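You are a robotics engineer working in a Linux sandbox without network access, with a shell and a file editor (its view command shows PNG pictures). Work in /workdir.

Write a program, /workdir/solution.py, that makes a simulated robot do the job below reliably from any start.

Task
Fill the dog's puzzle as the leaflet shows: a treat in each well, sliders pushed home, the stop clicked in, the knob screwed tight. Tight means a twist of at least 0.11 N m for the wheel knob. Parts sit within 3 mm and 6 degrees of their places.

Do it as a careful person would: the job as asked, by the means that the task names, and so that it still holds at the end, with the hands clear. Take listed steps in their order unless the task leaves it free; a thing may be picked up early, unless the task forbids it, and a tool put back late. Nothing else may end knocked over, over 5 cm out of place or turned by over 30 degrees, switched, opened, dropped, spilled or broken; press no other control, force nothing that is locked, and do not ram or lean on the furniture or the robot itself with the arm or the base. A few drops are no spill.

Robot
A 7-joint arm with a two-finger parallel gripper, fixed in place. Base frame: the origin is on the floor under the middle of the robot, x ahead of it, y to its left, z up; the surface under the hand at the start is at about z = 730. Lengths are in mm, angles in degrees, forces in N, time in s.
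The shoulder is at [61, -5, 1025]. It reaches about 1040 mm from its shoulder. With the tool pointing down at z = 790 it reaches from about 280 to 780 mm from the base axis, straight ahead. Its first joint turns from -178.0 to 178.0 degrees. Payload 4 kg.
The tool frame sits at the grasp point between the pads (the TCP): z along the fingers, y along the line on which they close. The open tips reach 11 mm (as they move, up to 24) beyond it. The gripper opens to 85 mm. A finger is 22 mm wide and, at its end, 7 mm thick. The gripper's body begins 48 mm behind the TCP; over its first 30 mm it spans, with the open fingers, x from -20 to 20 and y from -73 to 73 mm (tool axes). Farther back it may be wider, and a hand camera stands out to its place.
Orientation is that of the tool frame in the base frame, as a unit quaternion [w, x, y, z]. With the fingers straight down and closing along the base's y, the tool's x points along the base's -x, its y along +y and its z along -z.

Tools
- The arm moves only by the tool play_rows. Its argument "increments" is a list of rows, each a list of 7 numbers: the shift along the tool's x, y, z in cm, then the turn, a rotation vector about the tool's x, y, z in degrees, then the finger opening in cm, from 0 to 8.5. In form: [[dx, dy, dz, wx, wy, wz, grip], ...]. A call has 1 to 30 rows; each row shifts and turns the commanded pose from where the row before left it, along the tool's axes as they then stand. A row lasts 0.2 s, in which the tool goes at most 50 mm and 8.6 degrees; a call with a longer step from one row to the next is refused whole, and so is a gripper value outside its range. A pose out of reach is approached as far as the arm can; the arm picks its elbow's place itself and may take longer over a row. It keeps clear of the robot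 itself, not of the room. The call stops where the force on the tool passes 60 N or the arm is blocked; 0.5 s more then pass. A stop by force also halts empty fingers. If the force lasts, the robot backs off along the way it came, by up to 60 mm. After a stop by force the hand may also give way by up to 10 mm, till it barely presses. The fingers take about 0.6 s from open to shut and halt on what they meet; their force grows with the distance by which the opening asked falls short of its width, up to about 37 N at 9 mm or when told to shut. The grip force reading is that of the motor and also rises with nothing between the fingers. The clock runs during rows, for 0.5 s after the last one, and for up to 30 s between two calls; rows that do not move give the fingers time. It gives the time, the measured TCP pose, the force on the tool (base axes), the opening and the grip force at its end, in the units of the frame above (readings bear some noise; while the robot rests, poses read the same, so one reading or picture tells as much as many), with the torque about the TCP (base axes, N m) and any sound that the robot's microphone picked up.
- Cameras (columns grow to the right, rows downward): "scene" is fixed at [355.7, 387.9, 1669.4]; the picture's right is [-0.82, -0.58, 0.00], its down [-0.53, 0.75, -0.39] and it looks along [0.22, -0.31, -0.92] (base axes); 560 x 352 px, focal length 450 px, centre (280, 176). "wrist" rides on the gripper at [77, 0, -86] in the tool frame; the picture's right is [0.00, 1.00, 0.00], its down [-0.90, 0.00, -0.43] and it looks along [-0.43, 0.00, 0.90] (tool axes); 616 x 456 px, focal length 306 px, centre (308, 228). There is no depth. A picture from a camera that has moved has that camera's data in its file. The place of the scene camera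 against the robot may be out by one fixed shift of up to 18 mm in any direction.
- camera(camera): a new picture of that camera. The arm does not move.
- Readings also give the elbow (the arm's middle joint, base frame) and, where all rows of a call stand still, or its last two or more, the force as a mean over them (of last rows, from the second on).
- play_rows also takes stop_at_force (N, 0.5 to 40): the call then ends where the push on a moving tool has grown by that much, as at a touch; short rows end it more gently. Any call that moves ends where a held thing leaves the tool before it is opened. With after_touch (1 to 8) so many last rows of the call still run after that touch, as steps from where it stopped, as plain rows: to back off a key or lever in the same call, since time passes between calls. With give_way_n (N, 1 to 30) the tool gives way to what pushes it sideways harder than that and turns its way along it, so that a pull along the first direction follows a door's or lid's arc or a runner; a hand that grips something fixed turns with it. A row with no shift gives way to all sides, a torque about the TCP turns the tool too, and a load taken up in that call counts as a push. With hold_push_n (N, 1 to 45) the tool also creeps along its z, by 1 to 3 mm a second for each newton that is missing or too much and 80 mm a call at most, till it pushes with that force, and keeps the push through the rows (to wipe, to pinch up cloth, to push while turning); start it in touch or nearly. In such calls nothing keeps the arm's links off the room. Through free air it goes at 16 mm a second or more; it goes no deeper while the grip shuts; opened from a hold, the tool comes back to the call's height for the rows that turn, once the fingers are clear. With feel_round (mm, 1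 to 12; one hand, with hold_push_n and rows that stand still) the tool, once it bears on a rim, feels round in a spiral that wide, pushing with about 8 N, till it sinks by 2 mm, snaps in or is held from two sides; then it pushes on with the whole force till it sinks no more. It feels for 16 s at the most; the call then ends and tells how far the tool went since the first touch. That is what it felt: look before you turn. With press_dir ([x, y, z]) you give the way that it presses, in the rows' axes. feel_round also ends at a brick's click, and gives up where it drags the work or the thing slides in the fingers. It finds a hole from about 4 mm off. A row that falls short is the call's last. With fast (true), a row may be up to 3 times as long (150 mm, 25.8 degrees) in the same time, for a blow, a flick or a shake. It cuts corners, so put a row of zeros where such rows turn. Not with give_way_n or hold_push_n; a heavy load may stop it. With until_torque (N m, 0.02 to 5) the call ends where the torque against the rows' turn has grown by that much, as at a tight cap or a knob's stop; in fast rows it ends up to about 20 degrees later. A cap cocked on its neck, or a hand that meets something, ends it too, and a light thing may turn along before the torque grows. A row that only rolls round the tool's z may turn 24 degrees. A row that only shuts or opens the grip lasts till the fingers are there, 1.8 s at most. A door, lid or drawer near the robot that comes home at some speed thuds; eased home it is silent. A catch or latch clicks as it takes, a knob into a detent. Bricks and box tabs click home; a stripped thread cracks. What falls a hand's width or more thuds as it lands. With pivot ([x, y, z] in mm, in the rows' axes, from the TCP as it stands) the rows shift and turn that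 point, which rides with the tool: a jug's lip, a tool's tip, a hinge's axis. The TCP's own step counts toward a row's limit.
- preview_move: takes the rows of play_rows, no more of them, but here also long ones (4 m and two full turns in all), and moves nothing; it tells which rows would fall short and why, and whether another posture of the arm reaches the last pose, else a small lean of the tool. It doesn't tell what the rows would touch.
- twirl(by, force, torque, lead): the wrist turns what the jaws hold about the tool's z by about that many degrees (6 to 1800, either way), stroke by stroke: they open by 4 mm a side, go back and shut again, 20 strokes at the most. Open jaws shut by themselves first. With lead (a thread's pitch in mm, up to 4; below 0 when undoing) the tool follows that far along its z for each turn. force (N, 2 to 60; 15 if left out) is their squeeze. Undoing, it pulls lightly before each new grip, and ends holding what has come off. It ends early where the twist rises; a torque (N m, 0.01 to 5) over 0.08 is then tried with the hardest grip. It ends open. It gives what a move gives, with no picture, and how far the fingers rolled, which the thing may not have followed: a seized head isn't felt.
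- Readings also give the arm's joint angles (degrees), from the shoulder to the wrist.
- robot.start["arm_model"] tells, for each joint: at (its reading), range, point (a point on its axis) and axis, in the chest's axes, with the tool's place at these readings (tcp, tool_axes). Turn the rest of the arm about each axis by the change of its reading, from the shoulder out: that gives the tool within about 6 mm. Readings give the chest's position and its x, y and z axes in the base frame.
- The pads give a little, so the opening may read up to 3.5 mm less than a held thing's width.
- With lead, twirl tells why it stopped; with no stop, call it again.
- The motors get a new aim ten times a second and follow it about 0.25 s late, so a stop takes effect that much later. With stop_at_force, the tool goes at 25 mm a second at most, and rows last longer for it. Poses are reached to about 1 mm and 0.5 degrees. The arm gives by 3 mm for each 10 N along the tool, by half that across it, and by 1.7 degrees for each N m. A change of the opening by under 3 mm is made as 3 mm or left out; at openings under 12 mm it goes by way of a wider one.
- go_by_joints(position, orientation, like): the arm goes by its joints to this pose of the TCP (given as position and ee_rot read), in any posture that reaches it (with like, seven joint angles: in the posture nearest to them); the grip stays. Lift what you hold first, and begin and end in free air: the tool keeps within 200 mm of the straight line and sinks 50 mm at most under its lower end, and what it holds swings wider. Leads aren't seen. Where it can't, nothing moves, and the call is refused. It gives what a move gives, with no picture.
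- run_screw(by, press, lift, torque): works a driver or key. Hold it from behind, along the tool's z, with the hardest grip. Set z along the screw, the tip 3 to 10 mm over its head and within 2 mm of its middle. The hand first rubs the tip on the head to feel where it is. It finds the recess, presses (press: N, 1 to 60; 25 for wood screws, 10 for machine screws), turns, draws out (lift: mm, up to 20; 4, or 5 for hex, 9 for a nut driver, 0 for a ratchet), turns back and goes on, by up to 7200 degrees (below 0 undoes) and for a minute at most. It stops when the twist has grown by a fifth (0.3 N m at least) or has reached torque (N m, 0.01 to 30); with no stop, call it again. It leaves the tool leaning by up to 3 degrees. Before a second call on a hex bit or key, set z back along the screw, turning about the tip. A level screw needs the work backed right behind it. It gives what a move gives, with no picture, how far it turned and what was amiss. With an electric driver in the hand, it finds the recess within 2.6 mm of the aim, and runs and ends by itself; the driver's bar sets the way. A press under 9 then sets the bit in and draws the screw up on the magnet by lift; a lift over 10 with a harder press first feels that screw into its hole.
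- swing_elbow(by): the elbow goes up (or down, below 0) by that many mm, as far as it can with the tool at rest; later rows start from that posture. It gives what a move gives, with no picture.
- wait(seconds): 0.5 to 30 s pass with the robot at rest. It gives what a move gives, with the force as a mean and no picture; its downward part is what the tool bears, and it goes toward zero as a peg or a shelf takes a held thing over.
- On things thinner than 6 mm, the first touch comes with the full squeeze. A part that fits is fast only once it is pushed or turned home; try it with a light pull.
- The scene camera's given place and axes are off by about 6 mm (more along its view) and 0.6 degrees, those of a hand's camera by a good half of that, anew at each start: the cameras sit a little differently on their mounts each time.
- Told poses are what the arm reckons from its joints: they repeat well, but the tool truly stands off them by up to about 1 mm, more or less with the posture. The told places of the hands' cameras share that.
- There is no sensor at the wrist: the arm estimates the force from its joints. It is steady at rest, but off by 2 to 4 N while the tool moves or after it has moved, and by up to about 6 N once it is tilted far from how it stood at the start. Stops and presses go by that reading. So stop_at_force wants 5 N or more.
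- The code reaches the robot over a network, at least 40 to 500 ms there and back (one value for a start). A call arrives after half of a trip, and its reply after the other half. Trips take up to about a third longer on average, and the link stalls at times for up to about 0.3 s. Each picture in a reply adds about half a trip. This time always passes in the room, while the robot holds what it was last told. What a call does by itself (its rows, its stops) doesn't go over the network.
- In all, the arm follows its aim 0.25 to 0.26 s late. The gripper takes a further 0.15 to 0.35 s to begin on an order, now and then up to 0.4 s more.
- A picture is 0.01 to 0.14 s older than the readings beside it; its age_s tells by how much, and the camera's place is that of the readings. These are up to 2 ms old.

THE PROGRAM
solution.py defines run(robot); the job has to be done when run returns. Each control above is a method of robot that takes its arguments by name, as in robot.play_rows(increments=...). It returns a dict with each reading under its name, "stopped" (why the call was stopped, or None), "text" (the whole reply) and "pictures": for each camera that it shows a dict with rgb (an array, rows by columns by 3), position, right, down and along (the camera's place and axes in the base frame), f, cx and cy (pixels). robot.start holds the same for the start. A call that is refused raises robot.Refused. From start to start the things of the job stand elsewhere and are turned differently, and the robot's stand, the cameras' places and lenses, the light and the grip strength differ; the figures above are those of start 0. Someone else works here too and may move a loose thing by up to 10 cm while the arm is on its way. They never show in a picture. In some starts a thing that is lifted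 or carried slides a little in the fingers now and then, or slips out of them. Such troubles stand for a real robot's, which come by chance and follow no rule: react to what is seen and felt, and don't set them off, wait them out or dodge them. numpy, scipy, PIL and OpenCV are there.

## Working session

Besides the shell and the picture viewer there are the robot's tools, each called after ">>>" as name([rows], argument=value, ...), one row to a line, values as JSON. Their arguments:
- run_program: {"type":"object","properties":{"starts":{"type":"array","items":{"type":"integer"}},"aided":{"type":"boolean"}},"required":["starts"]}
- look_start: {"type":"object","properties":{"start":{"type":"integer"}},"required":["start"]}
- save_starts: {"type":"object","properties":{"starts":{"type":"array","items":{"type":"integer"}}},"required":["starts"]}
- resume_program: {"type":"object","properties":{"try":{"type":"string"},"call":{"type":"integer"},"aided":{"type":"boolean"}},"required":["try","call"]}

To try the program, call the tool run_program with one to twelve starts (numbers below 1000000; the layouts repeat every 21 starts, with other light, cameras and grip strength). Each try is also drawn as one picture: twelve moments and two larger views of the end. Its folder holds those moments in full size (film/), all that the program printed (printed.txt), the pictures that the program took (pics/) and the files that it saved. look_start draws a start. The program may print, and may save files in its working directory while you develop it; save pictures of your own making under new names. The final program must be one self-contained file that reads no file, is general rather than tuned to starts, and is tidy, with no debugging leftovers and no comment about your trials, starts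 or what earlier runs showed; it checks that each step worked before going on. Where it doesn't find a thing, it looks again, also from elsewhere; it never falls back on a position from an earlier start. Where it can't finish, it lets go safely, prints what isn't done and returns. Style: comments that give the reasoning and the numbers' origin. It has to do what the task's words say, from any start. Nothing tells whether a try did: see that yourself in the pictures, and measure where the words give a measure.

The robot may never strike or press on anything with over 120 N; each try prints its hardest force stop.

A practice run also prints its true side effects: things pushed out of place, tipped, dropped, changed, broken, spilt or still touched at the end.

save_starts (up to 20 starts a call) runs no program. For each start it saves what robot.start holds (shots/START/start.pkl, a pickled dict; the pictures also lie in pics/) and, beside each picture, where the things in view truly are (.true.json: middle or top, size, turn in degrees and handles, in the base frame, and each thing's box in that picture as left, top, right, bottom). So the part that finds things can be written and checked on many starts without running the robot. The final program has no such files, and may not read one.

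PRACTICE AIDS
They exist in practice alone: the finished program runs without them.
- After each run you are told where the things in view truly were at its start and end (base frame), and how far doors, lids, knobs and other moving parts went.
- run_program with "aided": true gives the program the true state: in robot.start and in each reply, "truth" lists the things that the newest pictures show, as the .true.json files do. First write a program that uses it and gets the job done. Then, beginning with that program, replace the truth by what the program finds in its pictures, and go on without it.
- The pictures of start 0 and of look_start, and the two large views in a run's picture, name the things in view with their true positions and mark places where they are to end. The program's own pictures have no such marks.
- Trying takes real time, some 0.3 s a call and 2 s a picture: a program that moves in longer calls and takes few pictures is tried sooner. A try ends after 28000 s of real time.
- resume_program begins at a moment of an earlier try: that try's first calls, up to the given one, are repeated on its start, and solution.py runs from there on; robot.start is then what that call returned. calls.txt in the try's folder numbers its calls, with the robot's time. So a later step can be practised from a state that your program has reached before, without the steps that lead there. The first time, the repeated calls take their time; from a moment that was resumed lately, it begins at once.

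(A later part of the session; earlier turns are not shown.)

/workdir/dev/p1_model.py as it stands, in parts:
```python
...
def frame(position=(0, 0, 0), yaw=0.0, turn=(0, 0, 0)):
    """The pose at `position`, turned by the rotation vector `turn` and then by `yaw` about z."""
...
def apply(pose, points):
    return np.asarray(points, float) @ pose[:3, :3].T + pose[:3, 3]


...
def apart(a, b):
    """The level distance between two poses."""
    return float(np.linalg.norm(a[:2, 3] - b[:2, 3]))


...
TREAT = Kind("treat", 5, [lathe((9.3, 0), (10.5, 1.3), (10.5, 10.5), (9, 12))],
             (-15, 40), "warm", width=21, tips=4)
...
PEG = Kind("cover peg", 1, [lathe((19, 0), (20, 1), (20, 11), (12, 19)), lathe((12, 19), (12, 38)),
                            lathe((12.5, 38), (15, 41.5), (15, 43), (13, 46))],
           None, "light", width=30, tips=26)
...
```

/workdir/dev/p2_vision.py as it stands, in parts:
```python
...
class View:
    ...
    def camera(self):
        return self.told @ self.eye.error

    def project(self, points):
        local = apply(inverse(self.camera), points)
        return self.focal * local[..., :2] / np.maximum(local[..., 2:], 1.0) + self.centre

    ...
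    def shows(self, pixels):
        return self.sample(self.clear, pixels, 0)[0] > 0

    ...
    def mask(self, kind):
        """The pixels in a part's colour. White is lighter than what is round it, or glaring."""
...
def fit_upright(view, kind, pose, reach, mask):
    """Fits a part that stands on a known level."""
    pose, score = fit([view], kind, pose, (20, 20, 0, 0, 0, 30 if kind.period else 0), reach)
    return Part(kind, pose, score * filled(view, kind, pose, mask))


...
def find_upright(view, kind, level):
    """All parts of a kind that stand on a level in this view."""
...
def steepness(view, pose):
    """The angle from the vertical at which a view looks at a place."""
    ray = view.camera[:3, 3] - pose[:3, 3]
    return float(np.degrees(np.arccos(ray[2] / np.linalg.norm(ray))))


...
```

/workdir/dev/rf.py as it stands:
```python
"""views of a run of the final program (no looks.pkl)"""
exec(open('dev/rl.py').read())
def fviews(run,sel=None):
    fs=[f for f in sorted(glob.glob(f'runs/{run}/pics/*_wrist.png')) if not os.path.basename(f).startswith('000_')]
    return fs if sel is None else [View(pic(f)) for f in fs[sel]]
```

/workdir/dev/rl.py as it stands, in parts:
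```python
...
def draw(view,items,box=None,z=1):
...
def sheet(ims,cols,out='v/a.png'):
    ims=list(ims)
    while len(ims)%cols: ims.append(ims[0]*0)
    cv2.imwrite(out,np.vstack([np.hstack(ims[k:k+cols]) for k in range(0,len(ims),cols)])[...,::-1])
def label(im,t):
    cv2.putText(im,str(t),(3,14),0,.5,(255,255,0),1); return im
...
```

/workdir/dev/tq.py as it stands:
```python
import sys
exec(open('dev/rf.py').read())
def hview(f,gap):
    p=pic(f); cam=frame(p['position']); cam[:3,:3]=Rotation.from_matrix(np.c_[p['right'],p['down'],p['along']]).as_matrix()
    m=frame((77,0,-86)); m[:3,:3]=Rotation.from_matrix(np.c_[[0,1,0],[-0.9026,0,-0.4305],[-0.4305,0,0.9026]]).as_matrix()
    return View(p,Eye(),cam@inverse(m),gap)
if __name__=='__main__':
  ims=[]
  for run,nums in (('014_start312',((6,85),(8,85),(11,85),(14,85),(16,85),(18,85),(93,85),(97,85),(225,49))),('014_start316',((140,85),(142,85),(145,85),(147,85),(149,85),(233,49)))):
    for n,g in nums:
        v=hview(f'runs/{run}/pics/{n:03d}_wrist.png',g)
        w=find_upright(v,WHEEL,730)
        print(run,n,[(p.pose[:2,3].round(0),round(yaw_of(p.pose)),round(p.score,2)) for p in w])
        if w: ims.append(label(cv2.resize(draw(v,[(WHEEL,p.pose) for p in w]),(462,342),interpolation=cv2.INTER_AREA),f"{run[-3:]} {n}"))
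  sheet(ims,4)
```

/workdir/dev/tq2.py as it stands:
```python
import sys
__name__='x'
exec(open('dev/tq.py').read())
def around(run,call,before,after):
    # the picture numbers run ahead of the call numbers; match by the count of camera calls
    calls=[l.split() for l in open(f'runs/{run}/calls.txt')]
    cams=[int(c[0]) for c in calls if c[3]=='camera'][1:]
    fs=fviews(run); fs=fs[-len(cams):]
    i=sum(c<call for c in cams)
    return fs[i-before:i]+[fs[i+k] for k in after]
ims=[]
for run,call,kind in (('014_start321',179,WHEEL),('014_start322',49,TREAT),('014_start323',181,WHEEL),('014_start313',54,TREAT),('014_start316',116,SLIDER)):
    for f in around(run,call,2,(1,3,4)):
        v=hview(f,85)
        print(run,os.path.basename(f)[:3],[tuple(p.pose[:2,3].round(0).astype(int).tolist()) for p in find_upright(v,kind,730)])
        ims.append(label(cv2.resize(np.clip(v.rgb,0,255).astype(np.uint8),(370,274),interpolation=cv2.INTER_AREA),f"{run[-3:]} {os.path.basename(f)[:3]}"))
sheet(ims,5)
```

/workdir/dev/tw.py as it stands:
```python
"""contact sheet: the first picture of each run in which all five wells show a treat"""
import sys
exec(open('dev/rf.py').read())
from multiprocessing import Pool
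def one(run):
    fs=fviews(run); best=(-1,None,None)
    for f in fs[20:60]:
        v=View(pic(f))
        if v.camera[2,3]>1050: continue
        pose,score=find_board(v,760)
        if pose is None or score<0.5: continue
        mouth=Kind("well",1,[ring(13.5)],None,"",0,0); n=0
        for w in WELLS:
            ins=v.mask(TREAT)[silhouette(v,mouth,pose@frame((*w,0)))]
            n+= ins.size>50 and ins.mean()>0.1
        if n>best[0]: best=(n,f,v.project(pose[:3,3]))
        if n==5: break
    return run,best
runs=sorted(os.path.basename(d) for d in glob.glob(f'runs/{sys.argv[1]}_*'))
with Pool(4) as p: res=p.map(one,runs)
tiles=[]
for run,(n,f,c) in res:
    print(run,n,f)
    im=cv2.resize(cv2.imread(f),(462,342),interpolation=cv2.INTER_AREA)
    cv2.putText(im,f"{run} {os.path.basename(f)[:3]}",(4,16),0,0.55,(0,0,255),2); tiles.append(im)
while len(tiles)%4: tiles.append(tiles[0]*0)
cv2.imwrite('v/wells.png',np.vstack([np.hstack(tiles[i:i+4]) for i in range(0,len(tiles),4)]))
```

>>> run_program(starts=[324,325,326,327,328,329,330,331,332,333,334,335])

```text
start 324: the program ran to its end; ended at 552 s after 205 calls; force stops 0; side effects: none; picture: runs/015_start324/film.png
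truly, at the start (base frame, mm): dog puzzle board middle [571.0, 10.0, 760.0], turned -81.0 degrees; round dog treat middle [329.0, 222.0, 736.0], turned -146.0 degrees; round dog treat middle [376.0, 226.0, 736.0], turned 22.0 degrees; round dog treat middle [517.0, 229.0, 736.0], turned -130.0 degrees; round dog treat middle [462.0, 316.0, 736.0], turned -21.0 degrees; round dog treat middle [319.0, -73.0, 736.0], turned 29.0 degrees; window wheel middle [586.0, 357.0, 741.0], turned -4.0 degrees; slider middle [381.0, 99.0, 744.0], turned -173.0 degrees; slider middle [326.0, 17.0, 744.0], turned -111.0 degrees; cover peg middle [626.0, -182.0, 753.0], turned 66.0 degrees; wheel knob middle [346.0, 316.0, 739.0], turned -139.0 degrees; track stop middle [399.0, 11.0, 744.0], turned -122.0 degrees; puzzle leaflet middle [821.0, 83.0, 863.0], turned -88.0 degrees
truly, at the end (base frame, mm): dog puzzle board middle [571.0, 11.0, 760.0], turned -81.0 degrees; window wheel middle [560.0, 75.0, 771.0], turned -81.0 degrees; slider middle [628.0, -15.0, 774.0], turned 99.0 degrees; slider middle [592.0, -20.0, 774.0], turned -81.0 degrees; cover peg middle [617.0, -81.0, 775.0], turned 56.0 degrees; wheel knob middle [560.0, 76.0, 792.0], turned 66.0 degrees; track stop middle [534.0, -30.0, 774.0], turned -121.0 degrees; puzzle leaflet middle [821.0, 83.0, 863.0], turned -88.0 degrees; capacitor middle [545.0, 478.0, 777.0], turned -70.0 degrees
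The puzzle is filled and the knob is tight.

start 325: the program ran to its end; ended at 489 s after 229 calls; force stops 0; side effects: none; picture: runs/015_start325/film.png
truly, at the start (base frame, mm): dog puzzle board middle [595.0, 127.0, 760.0], turned -171.0 degrees; round dog treat middle [403.0, -112.0, 736.0], turned 167.0 degrees; round dog treat middle [377.0, 344.0, 736.0], turned -44.0 degrees; round dog treat middle [379.0, 263.0, 736.0], turned -146.0 degrees; round dog treat middle [418.0, -27.0, 736.0], turned -15.0 degrees; round dog treat middle [391.0, 428.0, 736.0], turned -74.0 degrees; window wheel middle [485.0, 319.0, 741.0], turned -166.0 degrees; slider middle [604.0, -159.0, 744.0], turned -158.0 degrees; slider middle [436.0, -197.0, 744.0], turned 125.0 degrees; cover peg middle [527.0, -188.0, 753.0], turned 131.0 degrees; wheel knob middle [409.0, 118.0, 739.0], turned -59.0 degrees; track stop middle [503.0, -22.0, 744.0], turned -63.0 degrees
truly, at the end (base frame, mm): dog puzzle board middle [595.0, 127.0, 760.0], turned -171.0 degrees; window wheel middle [660.0, 138.0, 771.0], turned -172.0 degrees; slider middle [571.0, 71.0, 774.0], turned -171.0 degrees; slider middle [565.0, 106.0, 774.0], turned -171.0 degrees; cover peg middle [503.0, 81.0, 775.0], turned 100.0 degrees; wheel knob middle [661.0, 138.0, 792.0], turned 173.0 degrees; track stop middle [555.0, 164.0, 774.0], turned -44.0 degrees; puzzle leaflet middle [874.0, 39.0, 863.0], turned -88.0 degrees; capacitor middle [595.0, 428.0, 777.0], turned -70.0 degrees; small valve middle [531.0, 437.0, 767.0], turned -90.0 degrees; small valve middle [475.0, 437.0, 767.0], turned -90.0 degrees; tall valve middle [595.0, 497.0, 791.0], turned -120.0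 degrees; small valve middle [531.0, 493.0, 767.0], turned -90.0 degrees; valve block middle [535.0, 497.0, 739.0], turned -90.0 degrees
Looking again: the fingers did not close on the treat
The puzzle is filled and the knob is tight.

start 326: the program ran to its end; ended at 490 s after 204 calls; force stops 0; side effects: none; picture: runs/015_start326/film.png
truly, at the start (base frame, mm): dog puzzle board middle [559.0, 49.0, 760.0], turned -89.0 degrees; round dog treat middle [707.0, 145.0, 736.0], turned 54.0 degrees; round dog treat middle [400.0, 322.0, 736.0], turned -112.0 degrees; round dog treat middle [472.0, 283.0, 736.0], turned 105.0 degrees; round dog treat middle [421.0, 274.0, 736.0], turned 172.0 degrees; round dog treat middle [387.0, 91.0, 736.0], turned -13.0 degrees; window wheel middle [599.0, 285.0, 741.0], turned 136.0 degrees; slider middle [492.0, -178.0, 744.0], turned -51.0 degrees; slider middle [382.0, -164.0, 744.0], turned -138.0 degrees; cover peg middle [396.0, -39.0, 753.0], turned 138.0 degrees; wheel knob middle [476.0, 217.0, 739.0], turned -72.0 degrees; track stop middle [719.0, -211.0, 744.0], turned 67.0 degrees; small valve middle [475.0, 437.0, 767.0], turned -90.0 degrees; small valve middle [531.0, 437.0, 767.0], turned -90.0 degrees; pilot bulb middle [473.0, 495.0, 753.0], turned -90.0 degrees; small valve middle [531.0, 493.0, 767.0], turned -90.0 degrees
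truly, at the end (base frame, mm): dog puzzle board middle [559.0, 49.0, 760.0], turned -89.0 degrees; window wheel middle [558.0, 115.0, 771.0], turned -89.0 degrees; slider middle [612.0, 16.0, 774.0], turned -89.0 degrees; slider middle [576.0, 16.0, 774.0], turned -89.0 degrees; cover peg middle [591.0, -49.0, 775.0], turned 169.0 degrees; wheel knob middle [558.0, 115.0, 792.0], turned 153.0 degrees; track stop middle [517.0, 14.0, 774.0], turned -35.0 degrees; puzzle leaflet middle [848.0, 131.0, 863.0], turned -92.0 degrees; capacitor middle [595.0, 428.0, 777.0], turned -70.0 degrees; small valve middle [531.0, 437.0, 767.0], turned -90.0 degrees; small valve middle [475.0, 437.0, 767.0], turned -90.0 degrees; tall valve middle [595.0, 497.0, 791.0], turned -120.0 degrees; small valve middle [531.0, 493.0, 767.0], turned -90.0 degrees; pilot bulb middle [473.0, 495.0, 753.0], turned -90.0 degrees; valve block middle [535.0, 497.0, 739.0], turned -90.0 degrees
The puzzle is filled and the knob is tight.

start 327: the program ran to its end; ended at 451 s after 203 calls; force stops 0; side effects: none; picture: runs/015_start327/film.png
truly, at the start (base frame, mm): dog puzzle board middle [525.0, 165.0, 760.0], turned -90.0 degrees; round dog treat middle [408.0, 402.0, 736.0], turned -98.0 degrees; round dog treat middle [350.0, 279.0, 736.0], turned -145.0 degrees; round dog treat middle [654.0, 133.0, 736.0], turned 163.0 degrees; round dog treat middle [393.0, 131.0, 736.0], turned -28.0 degrees; round dog treat middle [377.0, 190.0, 736.0], turned 72.0 degrees; window wheel middle [601.0, 389.0, 741.0], turned 13.0 degrees; slider middle [405.0, -78.0, 744.0], turned 128.0 degrees; slider middle [632.0, -43.0, 744.0], turned 114.0 degrees; cover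 peg middle [547.0, -33.0, 753.0], turned -84.0 degrees; wheel knob middle [336.0, 371.0, 739.0], turned 50.0 degrees; track stop middle [328.0, 122.0, 744.0], turned -48.0 degrees; puzzle leaflet middle [797.0, 122.0, 863.0], turned -86.0 degrees
truly, at the end (base frame, mm): dog puzzle board middle [525.0, 165.0, 760.0], turned -90.0 degrees; window wheel middle [526.0, 231.0, 771.0], turned -90.0 degrees; slider middle [577.0, 131.0, 774.0], turned 90.0 degrees; slider middle [541.0, 131.0, 774.0], turned -90.0 degrees; cover peg middle [556.0, 67.0, 775.0], turned -124.0 degrees; wheel knob middle [526.0, 231.0, 792.0], turned -88.0 degrees; track stop middle [483.0, 131.0, 774.0], turned -58.0 degrees; puzzle leaflet middle [797.0, 122.0, 863.0], turned -86.0 degrees; capacitor middle [545.0, 528.0, 777.0], turned -70.0 degrees; small valve middle [481.0, 537.0, 767.0], turned -90.0 degrees; small valve middle [425.0, 537.0, 767.0], turned -90.0 degrees; tall valve middle [545.0, 597.0, 791.0], turned -120.0 degrees; small valve middle [481.0, 593.0, 767.0], turned -90.0 degrees; valve block middle [485.0, 597.0, 739.0], turned -90.0 degrees; pilot bulb middle [423.0, 595.0, 753.0], turned -90.0 degrees
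The puzzle is filled and the knob is tight.

start 328: the program ran to its end; ended at 498 s after 206 calls; force stops 0; side effects: none; picture: runs/015_start328/film.png
truly, at the start (base frame, mm): dog puzzle board middle [605.0, 139.0, 760.0], turned 102.0 degrees; round dog treat middle [365.0, 438.0, 736.0], turned 70.0 degrees; round dog treat middle [389.0, 229.0, 736.0], turned -145.0 degrees; round dog treat middle [489.0, 431.0, 736.0], turned -92.0 degrees; round dog treat middle [413.0, 180.0, 736.0], turned -16.0 degrees; round dog treat middle [370.0, 153.0, 736.0], turned -115.0 degrees; window wheel middle [597.0, 401.0, 741.0], turned 23.0 degrees; slider middle [663.0, -112.0, 744.0], turned 108.0 degrees; slider middle [441.0, -134.0, 744.0], turned -107.0 degrees; cover peg middle [542.0, -64.0, 753.0], turned -78.0 degrees; wheel knob middle [423.0, 71.0, 739.0], turned -64.0 degrees; track stop middle [432.0, -50.0, 744.0], turned 146.0 degrees; small valve middle [475.0, 537.0, 767.0], turned -90.0 degrees; capacitor middle [595.0, 528.0, 777.0], turned -70.0 degrees; small valve middle [531.0, 537.0, 767.0], turned -90.0 degrees; small valve middle [531.0, 593.0, 767.0], turned -90.0 degrees
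truly, at the end (base frame, mm): dog puzzle board middle [605.0, 139.0, 760.0], turned 102.0 degrees; window wheel middle [619.0, 74.0, 771.0], turned 102.0 degrees; slider middle [547.0, 160.0, 774.0], turned -78.0 degrees; slider middle [583.0, 169.0, 774.0], turned -78.0 degrees; cover peg middle [555.0, 228.0, 775.0], turned 5.0 degrees; wheel knob middle [619.0, 74.0, 792.0], turned 173.0 degrees; track stop middle [639.0, 181.0, 774.0], turned 167.0 degrees; puzzle leaflet middle [846.0, 69.0, 863.0], turned -94.0 degrees
The puzzle is filled and the knob is tight.

start 329: the program ran to its end; ended at 498 s after 216 calls; force stops 0; side effects: none; picture: runs/015_start329/film.png
truly, at the start (base frame, mm): dog puzzle board middle [669.0, 117.0, 760.0], turned -89.0 degrees; round dog treat middle [501.0, 129.0, 736.0], turned -63.0 degrees; round dog treat middle [538.0, 20.0, 736.0], turned -37.0 degrees; round dog treat middle [560.0, 383.0, 736.0], turned 128.0 degrees; round dog treat middle [545.0, 167.0, 736.0], turned 170.0 degrees; round dog treat middle [482.0, -27.0, 736.0], turned -21.0 degrees; window wheel middle [755.0, 342.0, 741.0], turned 118.0 degrees; slider middle [807.0, 170.0, 744.0], turned -174.0 degrees; slider middle [738.0, -172.0, 744.0], turned 91.0 degrees; cover peg middle [708.0, -94.0, 753.0], turned 103.0 degrees; wheel knob middle [582.0, 297.0, 739.0], turned 99.0 degrees; track stop middle [596.0, -121.0, 744.0], turned 79.0 degrees
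truly, at the end (base frame, mm): dog puzzle board middle [669.0, 118.0, 760.0], turned -89.0 degrees; window wheel middle [668.0, 183.0, 771.0], turned -88.0 degrees; slider middle [722.0, 85.0, 774.0], turned -89.0 degrees; slider middle [686.0, 84.0, 774.0], turned -89.0 degrees; cover peg middle [702.0, 20.0, 775.0], turned 64.0 degrees; wheel knob middle [667.0, 184.0, 792.0], turned -26.0 degrees; track stop middle [627.0, 83.0, 774.0], turned 100.0 degrees; puzzle leaflet middle [975.0, 90.0, 863.0], turned -92.0 degrees; capacitor middle [695.0, 478.0, 777.0], turned -70.0 degrees; small valve middle [631.0, 487.0, 767.0], turned -90.0 degrees; small valve middle [575.0, 487.0, 767.0], turned -90.0 degrees; tall valve middle [695.0, 547.0, 791.0], turned -120.0 degrees; small valve middle [631.0, 543.0, 767.0], turned -90.0 degrees; valve block middle [635.0, 547.0, 739.0], turned -90.0 degrees
The puzzle is filled and the knob is tight.

start 330: the program ran to its end; ended at 503 s after 226 calls; force stops 0; side effects: none; picture: runs/015_start330/film.png
truly, at the start (base frame, mm): dog puzzle board middle [728.0, 156.0, 760.0], turned -96.0 degrees; round dog treat middle [665.0, 367.0, 736.0], turned -167.0 degrees; round dog treat middle [567.0, 78.0, 736.0], turned 126.0 degrees; round dog treat middle [556.0, 447.0, 736.0], turned 10.0 degrees; round dog treat middle [605.0, 434.0, 736.0], turned 57.0 degrees; round dog treat middle [574.0, 131.0, 736.0], turned -174.0 degrees; window wheel middle [767.0, 399.0, 741.0], turned 176.0 degrees; slider middle [748.0, -66.0, 744.0], turned -176.0 degrees; slider middle [840.0, -18.0, 744.0], turned 71.0 degrees; cover peg middle [567.0, -22.0, 753.0], turned 6.0 degrees; wheel knob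 middle [586.0, 309.0, 739.0], turned -92.0 degrees; track stop middle [524.0, 237.0, 744.0], turned -45.0 degrees
truly, at the end (base frame, mm): dog puzzle board middle [728.0, 157.0, 760.0], turned -96.0 degrees; window wheel middle [736.0, 222.0, 771.0], turned -97.0 degrees; slider middle [776.0, 117.0, 774.0], turned 84.0 degrees; slider middle [740.0, 121.0, 774.0], turned 84.0 degrees; cover peg middle [748.0, 56.0, 775.0], turned -40.0 degrees; wheel knob middle [735.0, 222.0, 792.0], turned 138.0 degrees; track stop middle [682.0, 128.0, 774.0], turned -61.0 degrees; puzzle leaflet middle [1016.0, 211.0, 863.0], turned -87.0 degrees; capacitor middle [745.0, 528.0, 777.0], turned -70.0 degrees; small valve middle [681.0, 537.0, 767.0], turned -90.0 degrees; small valve middle [625.0, 537.0, 767.0], turned -90.0 degrees; tall valve middle [745.0, 597.0, 791.0], turned -120.0 degrees; small valve middle [681.0, 593.0, 767.0], turned -90.0 degrees; valve block middle [685.0, 597.0, 739.0], turned -90.0 degrees
Looking again: the fingers did not close on the treat
The puzzle is filled and the knob is tight.

start 331: the program ran to its end; ended at 458 s after 208 calls; force stops 0; side effects: none; picture: runs/015_start331/film.png
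truly, at the start (base frame, mm): dog puzzle board middle [585.0, 104.0, 760.0], turned -84.0 degrees; round dog treat middle [439.0, 355.0, 736.0], turned 109.0 degrees; round dog treat middle [417.0, 222.0, 736.0], turned 100.0 degrees; round dog treat middle [519.0, 343.0, 736.0], turned -162.0 degrees; round dog treat middle [397.0, 121.0, 736.0], turned 82.0 degrees; round dog treat middle [438.0, 103.0, 736.0], turned 3.0 degrees; window wheel middle [638.0, 360.0, 741.0], turned 8.0 degrees; slider middle [463.0, -75.0, 744.0], turned 136.0 degrees; slider middle [568.0, -170.0, 744.0], turned 27.0 degrees; cover peg middle [694.0, -157.0, 753.0], turned -70.0 degrees; wheel knob middle [377.0, -70.0, 739.0], turned 70.0 degrees; track stop middle [597.0, -73.0, 744.0], turned 178.0 degrees; puzzle leaflet middle [844.0, 42.0, 863.0], turned -89.0 degrees
truly, at the end (base frame, mm): dog puzzle board middle [585.0, 104.0, 760.0], turned -84.0 degrees; window wheel middle [578.0, 170.0, 771.0], turned -84.0 degrees; slider middle [640.0, 75.0, 774.0], turned 96.0 degrees; slider middle [604.0, 71.0, 774.0], turned -84.0 degrees; cover peg middle [624.0, 9.0, 775.0], turned -95.0 degrees; wheel knob middle [579.0, 170.0, 792.0], turned -14.0 degrees; track stop middle [546.0, 66.0, 774.0], turned -166.0 degrees; puzzle leaflet middle [844.0, 42.0, 863.0], turned -89.0 degrees; capacitor middle [595.0, 478.0, 777.0], turned -70.0 degrees; small valve middle [531.0, 487.0, 767.0], turned -90.0 degrees; small valve middle [475.0, 487.0, 767.0], turned -90.0 degrees; tall valve middle [595.0, 547.0, 791.0], turned -120.0 degrees; small valve middle [531.0, 543.0, 767.0], turned -90.0 degrees; valve block middle [535.0, 547.0, 739.0], turned -90.0 degrees
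The puzzle is filled and the knob is tight.

start 332: the program ran to its end; ended at 636 s after 253 calls; force stops 0; side effects: none; picture: runs/015_start332/film.png
truly, at the start (base frame, mm): dog puzzle board middle [609.0, 84.0, 760.0], turned -95.0 degrees; round dog treat middle [562.0, 371.0, 736.0], turned -27.0 degrees; round dog treat middle [509.0, 310.0, 736.0], turned 63.0 degrees; round dog treat middle [440.0, 42.0, 736.0], turned 16.0 degrees; round dog treat middle [747.0, 202.0, 736.0], turned -141.0 degrees; round dog treat middle [490.0, 356.0, 736.0], turned -62.0 degrees; window wheel middle [688.0, 311.0, 741.0], turned -47.0 degrees; slider middle [457.0, 176.0, 744.0], turned 180.0 degrees; slider middle [691.0, -107.0, 744.0], turned 63.0 degrees; cover peg middle [606.0, -116.0, 753.0], turned -34.0 degrees; wheel knob middle [476.0, -96.0, 739.0], turned -25.0 degrees; track stop middle [498.0, -173.0, 744.0], turned -99.0 degrees; small valve middle [525.0, 487.0, 767.0], turned -90.0 degrees; small valve middle [581.0, 487.0, 767.0], turned -90.0 degrees; pilot bulb middle [523.0, 545.0, 753.0], turned -90.0 degrees; small valve middle [581.0, 543.0, 767.0], turned -90.0 degrees
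truly, at the end (base frame, mm): dog puzzle board middle [609.0, 84.0, 760.0], turned -95.0 degrees; window wheel middle [615.0, 149.0, 771.0], turned -95.0 degrees; slider middle [658.0, 45.0, 774.0], turned -95.0 degrees; slider middle [622.0, 48.0, 774.0], turned -95.0 degrees; cover peg middle [631.0, -18.0, 775.0], turned -16.0 degrees; wheel knob middle [615.0, 149.0, 792.0], turned -117.0 degrees; track stop middle [564.0, 54.0, 774.0], turned -144.0 degrees; puzzle leaflet middle [911.0, 186.0, 863.0], turned -89.0 degrees; capacitor middle [645.0, 478.0, 777.0], turned -70.0 degrees; small valve middle [581.0, 487.0, 767.0], turned -90.0 degrees; small valve middle [525.0, 487.0, 767.0], turned -90.0 degrees; tall valve middle [645.0, 547.0, 791.0], turned -120.0 degrees; small valve middle [581.0, 543.0, 767.0], turned -90.0 degrees; valve block middle [585.0, 547.0, 739.0], turned -90.0 degrees
Looking again: stopped in row 10: the held thing left the tool; the commanded pose is now the measured one
Looking again: the fingers did not close on the cover peg
The puzzle is filled and the knob is tight.

start 333: the program ran to its end; ended at 585 s after 252 calls; force stops 0; side effects: none; picture: runs/015_start333/film.png
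truly, at the start (base frame, mm): dog puzzle board middle [735.0, 88.0, 760.0], turned -90.0 degrees; round dog treat middle [613.0, 345.0, 736.0], turned -131.0 degrees; round dog treat middle [605.0, 124.0, 736.0], turned 147.0 degrees; round dog treat middle [565.0, 370.0, 736.0], turned 133.0 degrees; round dog treat middle [493.0, 319.0, 736.0], turned -180.0 degrees; round dog treat middle [598.0, 175.0, 736.0], turned -75.0 degrees; window wheel middle [795.0, 325.0, 741.0], turned 81.0 degrees; slider middle [528.0, 94.0, 744.0], turned 83.0 degrees; slider middle [669.0, -97.0, 744.0], turned -131.0 degrees; cover peg middle [599.0, -8.0, 753.0], turned 15.0 degrees; wheel knob middle [551.0, 258.0, 739.0], turned -3.0 degrees; track stop middle [563.0, -217.0, 744.0], turned -175.0 degrees; small valve middle [625.0, 437.0, 767.0], turned -90.0 degrees
truly, at the end (base frame, mm): dog puzzle board middle [735.0, 88.0, 760.0], turned -90.0 degrees; window wheel middle [736.0, 154.0, 771.0], turned -90.0 degrees; slider middle [750.0, 54.0, 774.0], turned 90.0 degrees; slider middle [787.0, 53.0, 774.0], turned -90.0 degrees; cover peg middle [766.0, -9.0, 775.0], turned 45.0 degrees; wheel knob middle [736.0, 154.0, 792.0], turned -122.0 degrees; track stop middle [693.0, 54.0, 774.0], turned 124.0 degrees; puzzle leaflet middle [985.0, -6.0, 863.0], turned -78.0 degrees; capacitor middle [745.0, 428.0, 777.0], turned -70.0 degrees; small valve middle [681.0, 437.0, 767.0], turned -90.0 degrees; small valve middle [625.0, 437.0, 767.0], turned -90.0 degrees; valve block middle [685.0, 497.0, 739.0], turned -90.0 degrees
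Looking again: the treat is not where it was
Looking again: the wheel is not home
The puzzle is filled and the knob is tight.

start 334: the program ran to its end; ended at 472 s after 208 calls; force stops 0; side effects: none; picture: runs/015_start334/film.png
truly, at the start (base frame, mm): dog puzzle board middle [663.0, 119.0, 760.0], turned -90.0 degrees; round dog treat middle [489.0, 10.0, 736.0], turned -167.0 degrees; round dog treat middle [519.0, 321.0, 736.0], turned -138.0 degrees; round dog treat middle [786.0, 119.0, 736.0], turned 63.0 degrees; round dog treat middle [479.0, 380.0, 736.0], turned 113.0 degrees; round dog treat middle [502.0, 56.0, 736.0], turned 106.0 degrees; window wheel middle [661.0, 363.0, 741.0], turned -32.0 degrees; slider middle [697.0, -78.0, 744.0], turned -16.0 degrees; slider middle [524.0, 196.0, 744.0], turned 167.0 degrees; cover peg middle [540.0, -163.0, 753.0], turned 139.0 degrees; wheel knob middle [478.0, 509.0, 739.0], turned 33.0 degrees; track stop middle [519.0, -70.0, 744.0], turned -96.0 degrees
truly, at the end (base frame, mm): dog puzzle board middle [663.0, 119.0, 760.0], turned -90.0 degrees; window wheel middle [663.0, 185.0, 771.0], turned -90.0 degrees; slider middle [679.0, 85.0, 774.0], turned -90.0 degrees; slider middle [715.0, 85.0, 774.0], turned 90.0 degrees; cover peg middle [692.0, 21.0, 775.0], turned 159.0 degrees; wheel knob middle [664.0, 185.0, 792.0], turned -83.0 degrees; track stop middle [621.0, 85.0, 774.0], turned -76.0 degrees; puzzle leaflet middle [962.0, 168.0, 863.0], turned -87.0 degrees; capacitor middle [695.0, 478.0, 777.0], turned -70.0 degrees; small valve middle [631.0, 487.0, 767.0], turned -90.0 degrees; small valve middle [575.0, 487.0, 767.0], turned -90.0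 degrees; tall valve middle [695.0, 547.0, 791.0], turned -120.0 degrees; small valve middle [631.0, 543.0, 767.0], turned -90.0 degrees; valve block middle [635.0, 547.0, 739.0], turned -90.0 degrees
The puzzle is filled and the knob is tight.

start 335: the program ran to its end; ended at 454 s after 207 calls; force stops 0; side effects: none; picture: runs/015_start335/film.png
truly, at the start (base frame, mm): dog puzzle board middle [671.0, 152.0, 760.0], turned -88.0 degrees; round dog treat middle [452.0, 347.0, 736.0], turned -123.0 degrees; round dog treat middle [739.0, 331.0, 736.0], turned -3.0 degrees; round dog treat middle [505.0, 332.0, 736.0], turned -119.0 degrees; round dog treat middle [466.0, 38.0, 736.0], turned -23.0 degrees; round dog treat middle [545.0, 179.0, 736.0], turned 125.0 degrees; window wheel middle [607.0, 385.0, 741.0], turned 101.0 degrees; slider middle [493.0, 268.0, 744.0], turned 154.0 degrees; slider middle [641.0, -70.0, 744.0], turned 11.0 degrees; cover peg middle [515.0, -110.0, 753.0], turned -143.0 degrees; wheel knob middle [540.0, 96.0, 739.0], turned 89.0 degrees; track stop middle [758.0, -98.0, 744.0], turned 55.0 degrees; small valve middle [575.0, 537.0, 767.0], turned -90.0 degrees; small valve middle [631.0, 537.0, 767.0], turned -90.0 degrees; capacitor middle [695.0, 528.0, 777.0], turned -70.0 degrees
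truly, at the end (base frame, mm): dog puzzle board middle [670.0, 152.0, 760.0], turned -88.0 degrees; window wheel middle [668.0, 218.0, 771.0], turned -89.0 degrees; slider middle [687.0, 119.0, 774.0], turned 92.0 degrees; slider middle [723.0, 120.0, 774.0], turned -88.0 degrees; cover peg middle [704.0, 55.0, 775.0], turned -121.0 degrees; wheel knob middle [668.0, 217.0, 792.0], turned -13.0 degrees; track stop middle [629.0, 116.0, 774.0], turned -43.0 degrees; puzzle leaflet middle [954.0, 201.0, 863.0], turned -87.0 degrees; capacitor middle [695.0, 528.0, 777.0], turned -70.0 degrees; small valve middle [631.0, 537.0, 767.0], turned -90.0 degrees; small valve middle [575.0, 537.0, 767.0], turned -90.0 degrees; tall valve middle [695.0, 597.0, 791.0], turned -120.0 degrees; small valve middle [631.0, 593.0, 767.0], turned -90.0 degrees; pilot bulb middle [573.0, 595.0, 753.0], turned -90.0 degrees; valve block middle [635.0, 597.0, 739.0], turned -90.0 degrees
The puzzle is filled and the knob is tight.
```

```bash
cd /workdir && md5sum solution.py runs/015_start335/solution.py && python3 - <<'E'
import numpy as np
# true end poses as told after run 015: board(x,y,yaw), wheel(x,y,yaw), sliders, peg, knob, stop
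R={324:((571,11,-81),(560,75,-81),(628,-15),(592,-20),(617,-81),(560,76),(534,-30)),
325:((595,127,-171),(660,138,-172),(571,71),(565,106),(503,81),(661,138),(555,164)),
326:((559,49,-89),(558,115,-89),(612,16),(576,16),(591,-49),(558,115),(517,14)),
327:((525,165,-90),(526,231,-90),(577,131),(541,131),(556,67),(526,231),(483,131)),
328:((605,139,102),(619,74,102),(547,160),(583,169),(555,228),(619,74),(639,181)),
329:((669,118,-89),(668,183,-88),(722,85),(686,84),(702,20),(667,184),(627,83)),
330:((728,157,-96),(736,222,-97),(776,117),(740,121),(748,56),(735,222),(682,128)),
331:((585,104,-84),(578,170,-84),(640,75),(604,71),(624,9),(579,170),(546,66)),
332:((609,84,-95),(615,149,-95),(658,45),(622,48),(631,-18),(615,149),(564,54)),
333:((735,88,-90),(736,154,-90),(787,53),(750,54),(766,-9),(736,154),(693,54)),
334:((663,119,-90),(663,185,-90),(715,85),(679,85),(692,21),(664,185),(621,85)),
335:((670,152,-88),(668,218,-89),(723,120),(687,119),(704,55),(668,217),(629,116))}
H=[(-66,0),(34,51.5),(34,15.5),(98,30),(-66,0),(34,-42.5)]
for s,(b,*P) in R.items():
    a=np.radians(b[2]); M=np.array([[np.cos(a),np.sin(a)],[-np.sin(a),np.cos(a)]])
    print(s,[round(float(np.linalg.norm(M@(np.array(p[:2])-b[:2])-h)),1) for p,h in zip(P,H)],'wheel turn',P[0][2]-b[2])
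E
timeout 500 python3 dev/tw.py 015 | cut -d' ' -f1,2 | tr '\n' ';'; echo; for s in 332 325 330 333; do echo $s $(grep "go_by_joints" runs/015_start$s/calls.txt | tr '\n' ';'); done
```

```text
fa6735f77387a960115bf7229b8182b4  solution.py
fa6735f77387a960115bf7229b8182b4  runs/015_start335/solution.py
324 [1.4, 0.9, 0.4, 1.0, 0.7, 0.8] wheel turn 0
325 [0.7, 1.5, 1.2, 1.0, 1.1, 0.4] wheel turn -1
326 [0.2, 0.9, 1.2, 0.6, 0.2, 0.3] wheel turn 0
327 [1.0, 0.5, 0.5, 1.0, 1.0, 0.5] wheel turn 0
328 [0.5, 1.6, 0.2, 0.7, 0.5, 0.5] wheel turn 0
329 [1.0, 0.9, 0.9, 1.4, 0.8, 0.3] wheel turn 1
330 [1.3, 0.9, 0.6, 0.6, 0.6, 0.4] wheel turn -1
331 [0.4, 0.6, 0.8, 1.3, 1.0, 0.4] wheel turn 0
332 [0.8, 0.9, 0.9, 1.9, 0.8, 0.3] wheel turn 0
333 [1.0, 1.1, 0.5, 1.4, 1.0, 0.5] wheel turn 0
334 [0.0, 0.5, 0.5, 1.0, 1.0, 0.5] wheel turn 0
335 [0.3, 0.4, 0.5, 0.6, 1.0, 0.6] wheel turn -1
015_start324 5;015_start325 5;015_start326 5;015_start327 5;015_start328 5;015_start329 5;015_start330 5;015_start331 5;015_start332 5;015_start333 5;015_start334 5;015_start335 5;
332 3 6.3 s go_by_joints;52 102.7 s go_by_joints;191 356.8 s go_by_joints;
325 3 5.3 s go_by_joints;49 76.8 s go_by_joints;
330 3 6.0 s go_by_joints;79 122.9 s go_by_joints;
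333 3 5.1 s go_by_joints;91 150.9 s go_by_joints;207 347.9 s go_by_joints;
```

View /workdir/v/wells.png

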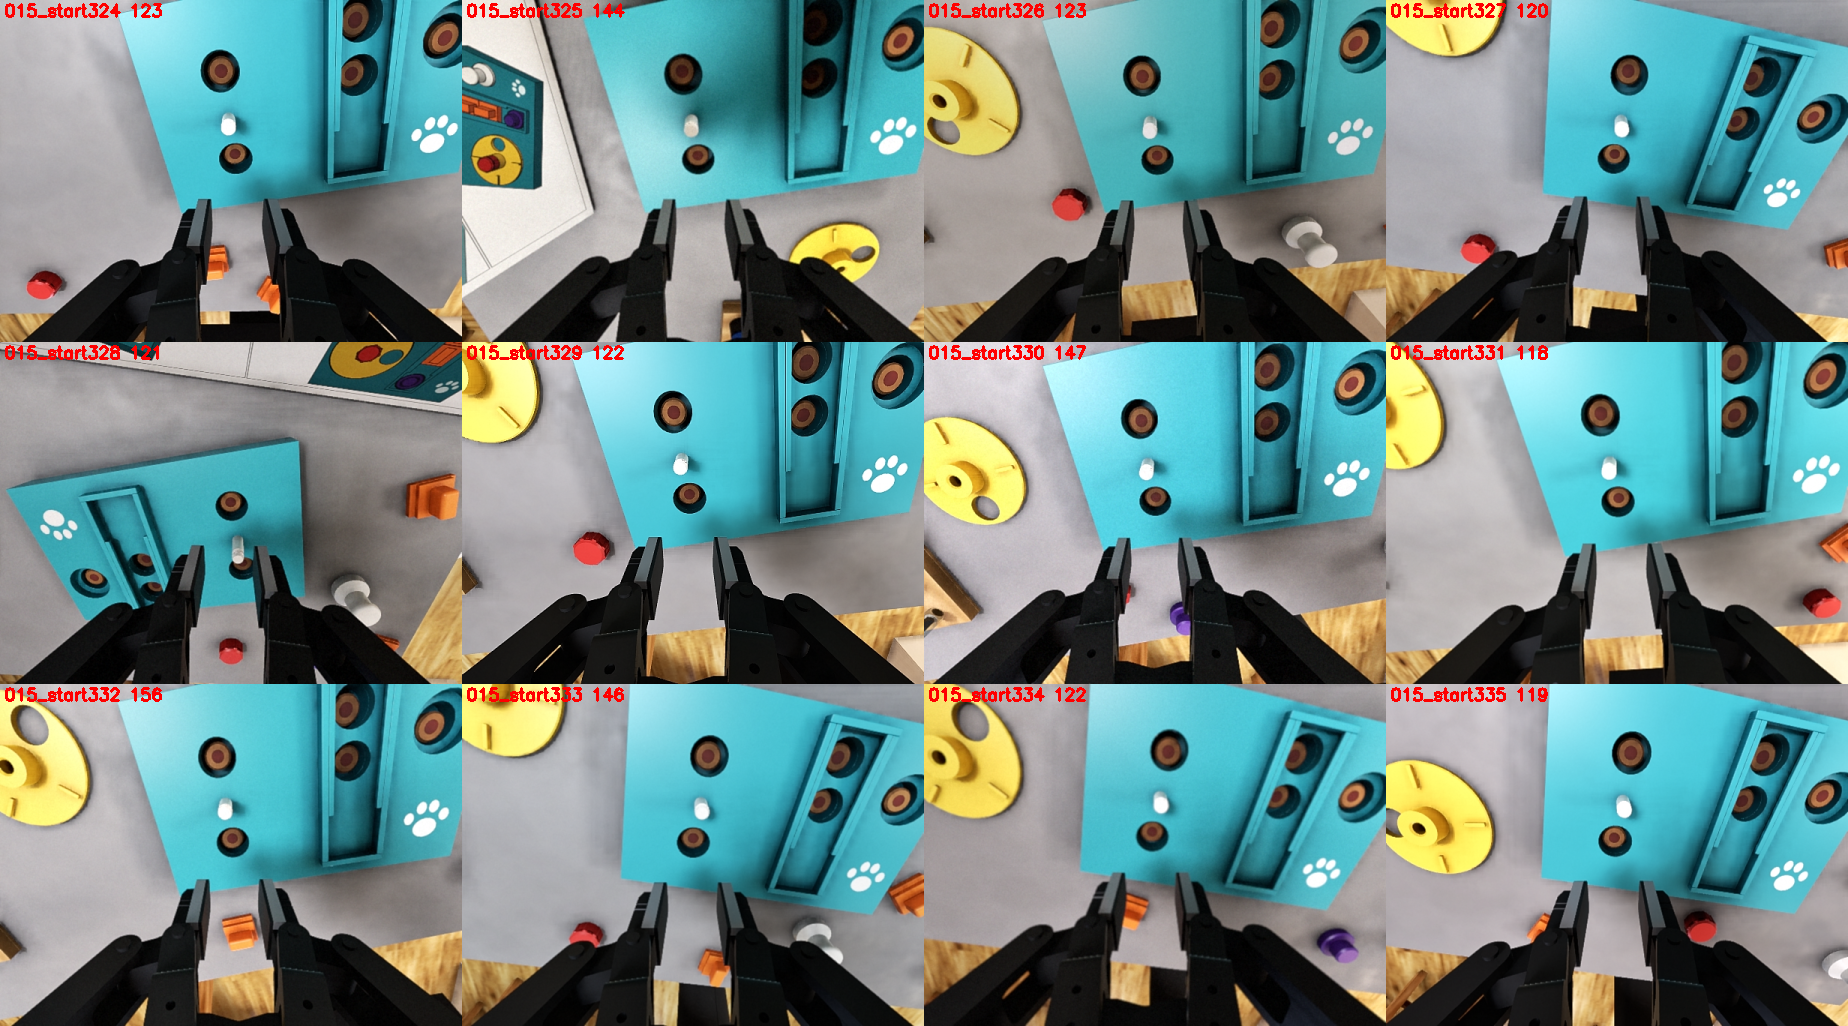

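```bash
cd /workdir && python3 - <<'E'
s=open('dev/tq2.py').read()
a=s.index("for run,call,kind in"); b=s.index(":\n    for f in around")
s=s[:a]+"for run,call,kind in (('015_start332',52,TREAT),('015_start332',191,PEG),('015_start325',49,TREAT),('015_start330',79,TREAT),('015_start333',91,TREAT))"+s[b:]
open('dev/tq3.py','w').write(s)
E
python3 dev/tq3.py; sed -n '44,52p' runs/015_start332/calls.txt
```

```text
015_start332 054 [(441, 42)]
015_start332 059 [(441, 43)]
015_start332 073 [(626, 41), (663, 37)]
015_start332 078 [(509, 309), (490, 356), (562, 371)]
015_start332 080 [(659, 48), (507, 312), (561, 373), (489, 356), (623, 49), (884, 312)]
015_start332 217 [(607, -118)]
015_start332 220 [(606, -118)]
015_start332 232 [(528, -131)]
015_start332 237 []
015_start332 239 []
015_start325 047 [(574, 64)]
015_start325 051 [(382, 344), (385, 262)]
015_start325 065 [(384, 205), (406, -115), (577, 62), (957, 76), (862, -128)]
015_start325 070 [(370, 346), (386, 430)]
015_start325 072 [(372, 209), (943, 141), (279, -25)]
015_start330 085 [(749, 62)]
015_start330 089 [(558, 446), (608, 433)]
015_start330 102 [(754, 50)]
015_start330 107 [(685, 407), (557, 447)]
015_start330 110 [(557, 446), (753, 58), (684, 401), (782, 120), (743, 124)]
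015_start333 105 [(764, 156)]
015_start333 109 []
015_start333 119 [(495, 323), (761, 55), (773, -13), (798, 55)]
015_start333 124 [(490, 318)]
015_start333 126 [(757, 47), (770, -21), (778, 152)]
44 86.9 s play_rows
45 88.5 s play_rows
46 88.9 s camera
47 90.7 s play_rows
48 93.5 s play_rows
49 95.3 s play_rows
50 97.2 s play_rows
51 100.0 s play_rows
52 102.7 s go_by_joints
```

View /workdir/v/a.png

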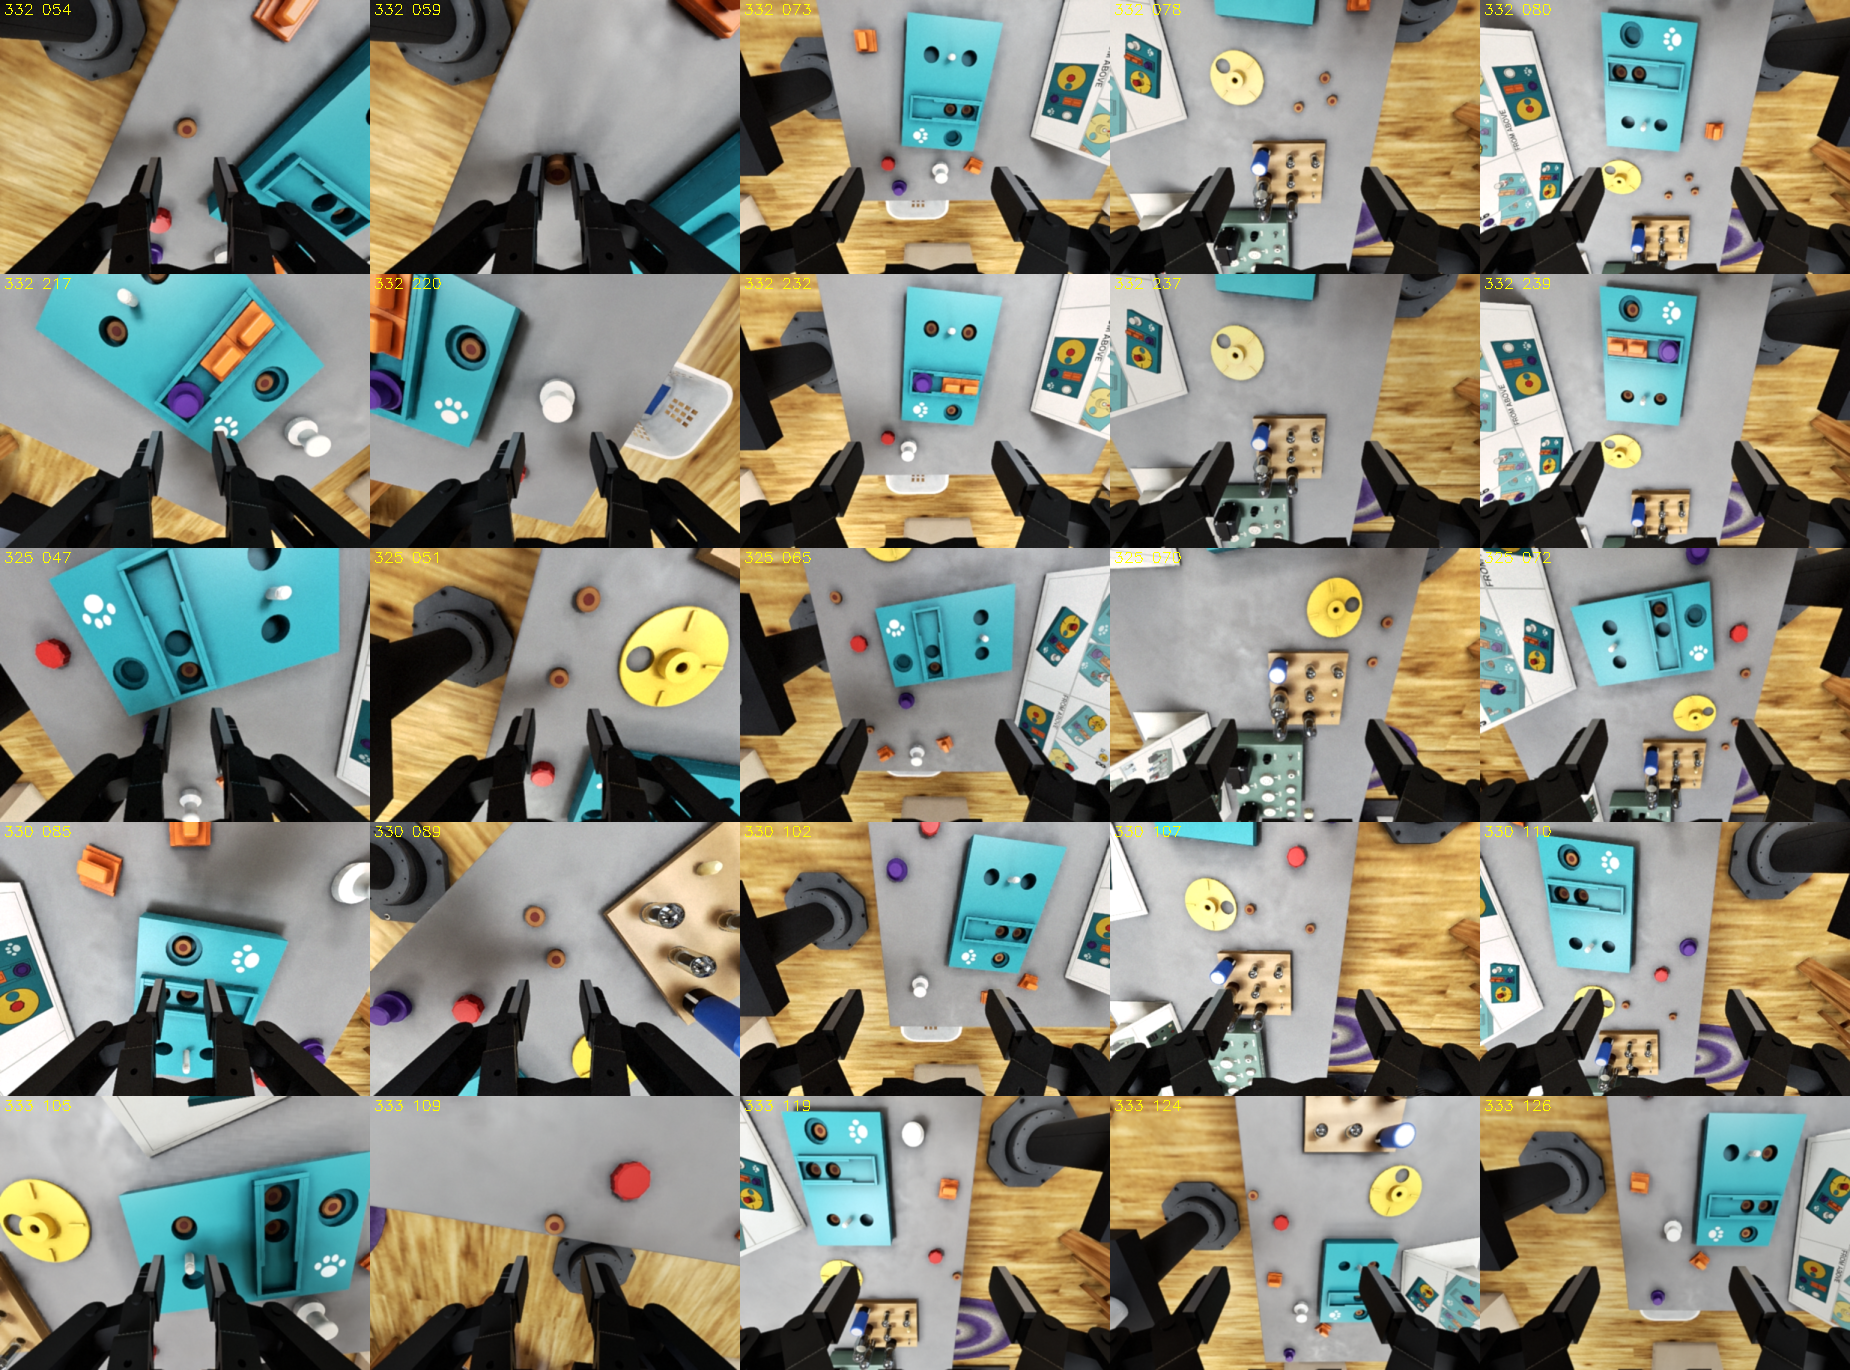

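```bash
cd /workdir && cat > dev/te.py <<'E'
__name__='x'
exec(open('dev/tq.py').read())
T=frame((493,319,730)); ims=[]
for run in ('014_start312','015_start333'):
    for f in fviews(run)[:40]:
        n=int(os.path.basename(f)[:3])
        if n>137: break
        v=hview(f,85 if pic(f)['position'][2]>1050 else 37)
        px=v.project(apply(T,TREAT.corners))
        if not v.shows(px).all(): continue
        m=v.mask(TREAT)
        blob=[round(p.score,2) for p in find_upright(v,TREAT,730) if apart(p.pose,T)<12]
        d=fit_upright(v,TREAT,T,6,m)
        print(run[-3:],n,'z',round(v.camera[2,3]),'steep',round(steepness(v,T)),'blob',np.array(blob),'direct',round(d.score,2),d.pose[:2,3].round(1))
        if v.camera[2,3]<960 and steepness(v,T)<45:
            c=px.mean(0); ims.append(label(draw(v,[(TREAT,d.pose)],(c[0],c[1],90,90),3),f'{run[-3:]} {n}'))
            ims.append(cv2.resize(cv2.getRectSubPix(np.uint8(m)*255,(90,90),tuple(map(float,c))),(270,270))[...,None].repeat(3,2))
sheet(ims,6)
E
python3 dev/te.py
```

```text
312 11 z 1126 steep 13 blob [1.] direct 1.0 [495.1 319.9]
312 14 z 1126 steep 22 blob [1.] direct 1.0 [489.7 320.2]
312 16 z 1125 steep 45 blob [0.83] direct 0.83 [491.5 318.1]
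312 18 z 1128 steep 58 blob [1.] direct 0.62 [492.2 315.4]
312 70 z 920 steep 46 blob [] direct 0.66 [491.8 317.8]
312 88 z 925 steep 23 blob [] direct 0.98 [489.8 319.9]
312 93 z 850 steep 35 blob [] direct 0.73 [490.4 320. ]
312 106 z 920 steep 22 blob [] direct 0.95 [492.4 317.1]
312 113 z 1127 steep 55 blob [1.] direct 1.0 [490.4 322.4]
312 116 z 1126 steep 39 blob [1.] direct 1.0 [490.5 319.8]
312 118 z 1126 steep 15 blob [1.] direct 1.0 [489.8 319.8]
312 121 z 1126 steep 18 blob [1.] direct 1.0 [495.2 319.9]
312 129 z 921 steep 23 blob [1.] direct 1.0 [494.4 321. ]
312 133 z 845 steep 34 blob [0.68] direct 0.67 [493.7 320. ]
333 11 z 1126 steep 13 blob [1.] direct 1.0 [491.1 319.6]
333 14 z 1126 steep 27 blob [1.] direct 1.0 [493.5 322.2]
333 16 z 1126 steep 48 blob [0.71] direct 0.71 [496.  321.4]
333 19 z 1126 steep 60 blob [] direct 0.62 [496.3 321.1]
333 72 z 918 steep 46 blob [] direct 0.66 [488.1 319.9]
333 91 z 926 steep 24 blob [] direct 0.94 [491.8 320.4]
333 96 z 850 steep 36 blob [0.77] direct 0.79 [491.6 320.1]
333 109 z 920 steep 22 blob [] direct 0.95 [491.2 319.5]
333 116 z 1126 steep 55 blob [0.83] direct 0.67 [496.4 321.4]
333 119 z 1126 steep 39 blob [1.] direct 0.92 [495.  322.5]
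333 121 z 1126 steep 15 blob [1.] direct 1.0 [493.2 320.5]
333 124 z 1127 steep 18 blob [1.] direct 1.0 [490.5 318. ]
333 132 z 919 steep 22 blob [1.] direct 1.0 [493.5 317.5]
333 136 z 844 steep 33 blob [] direct 0.62 [492.4 316.8]
```

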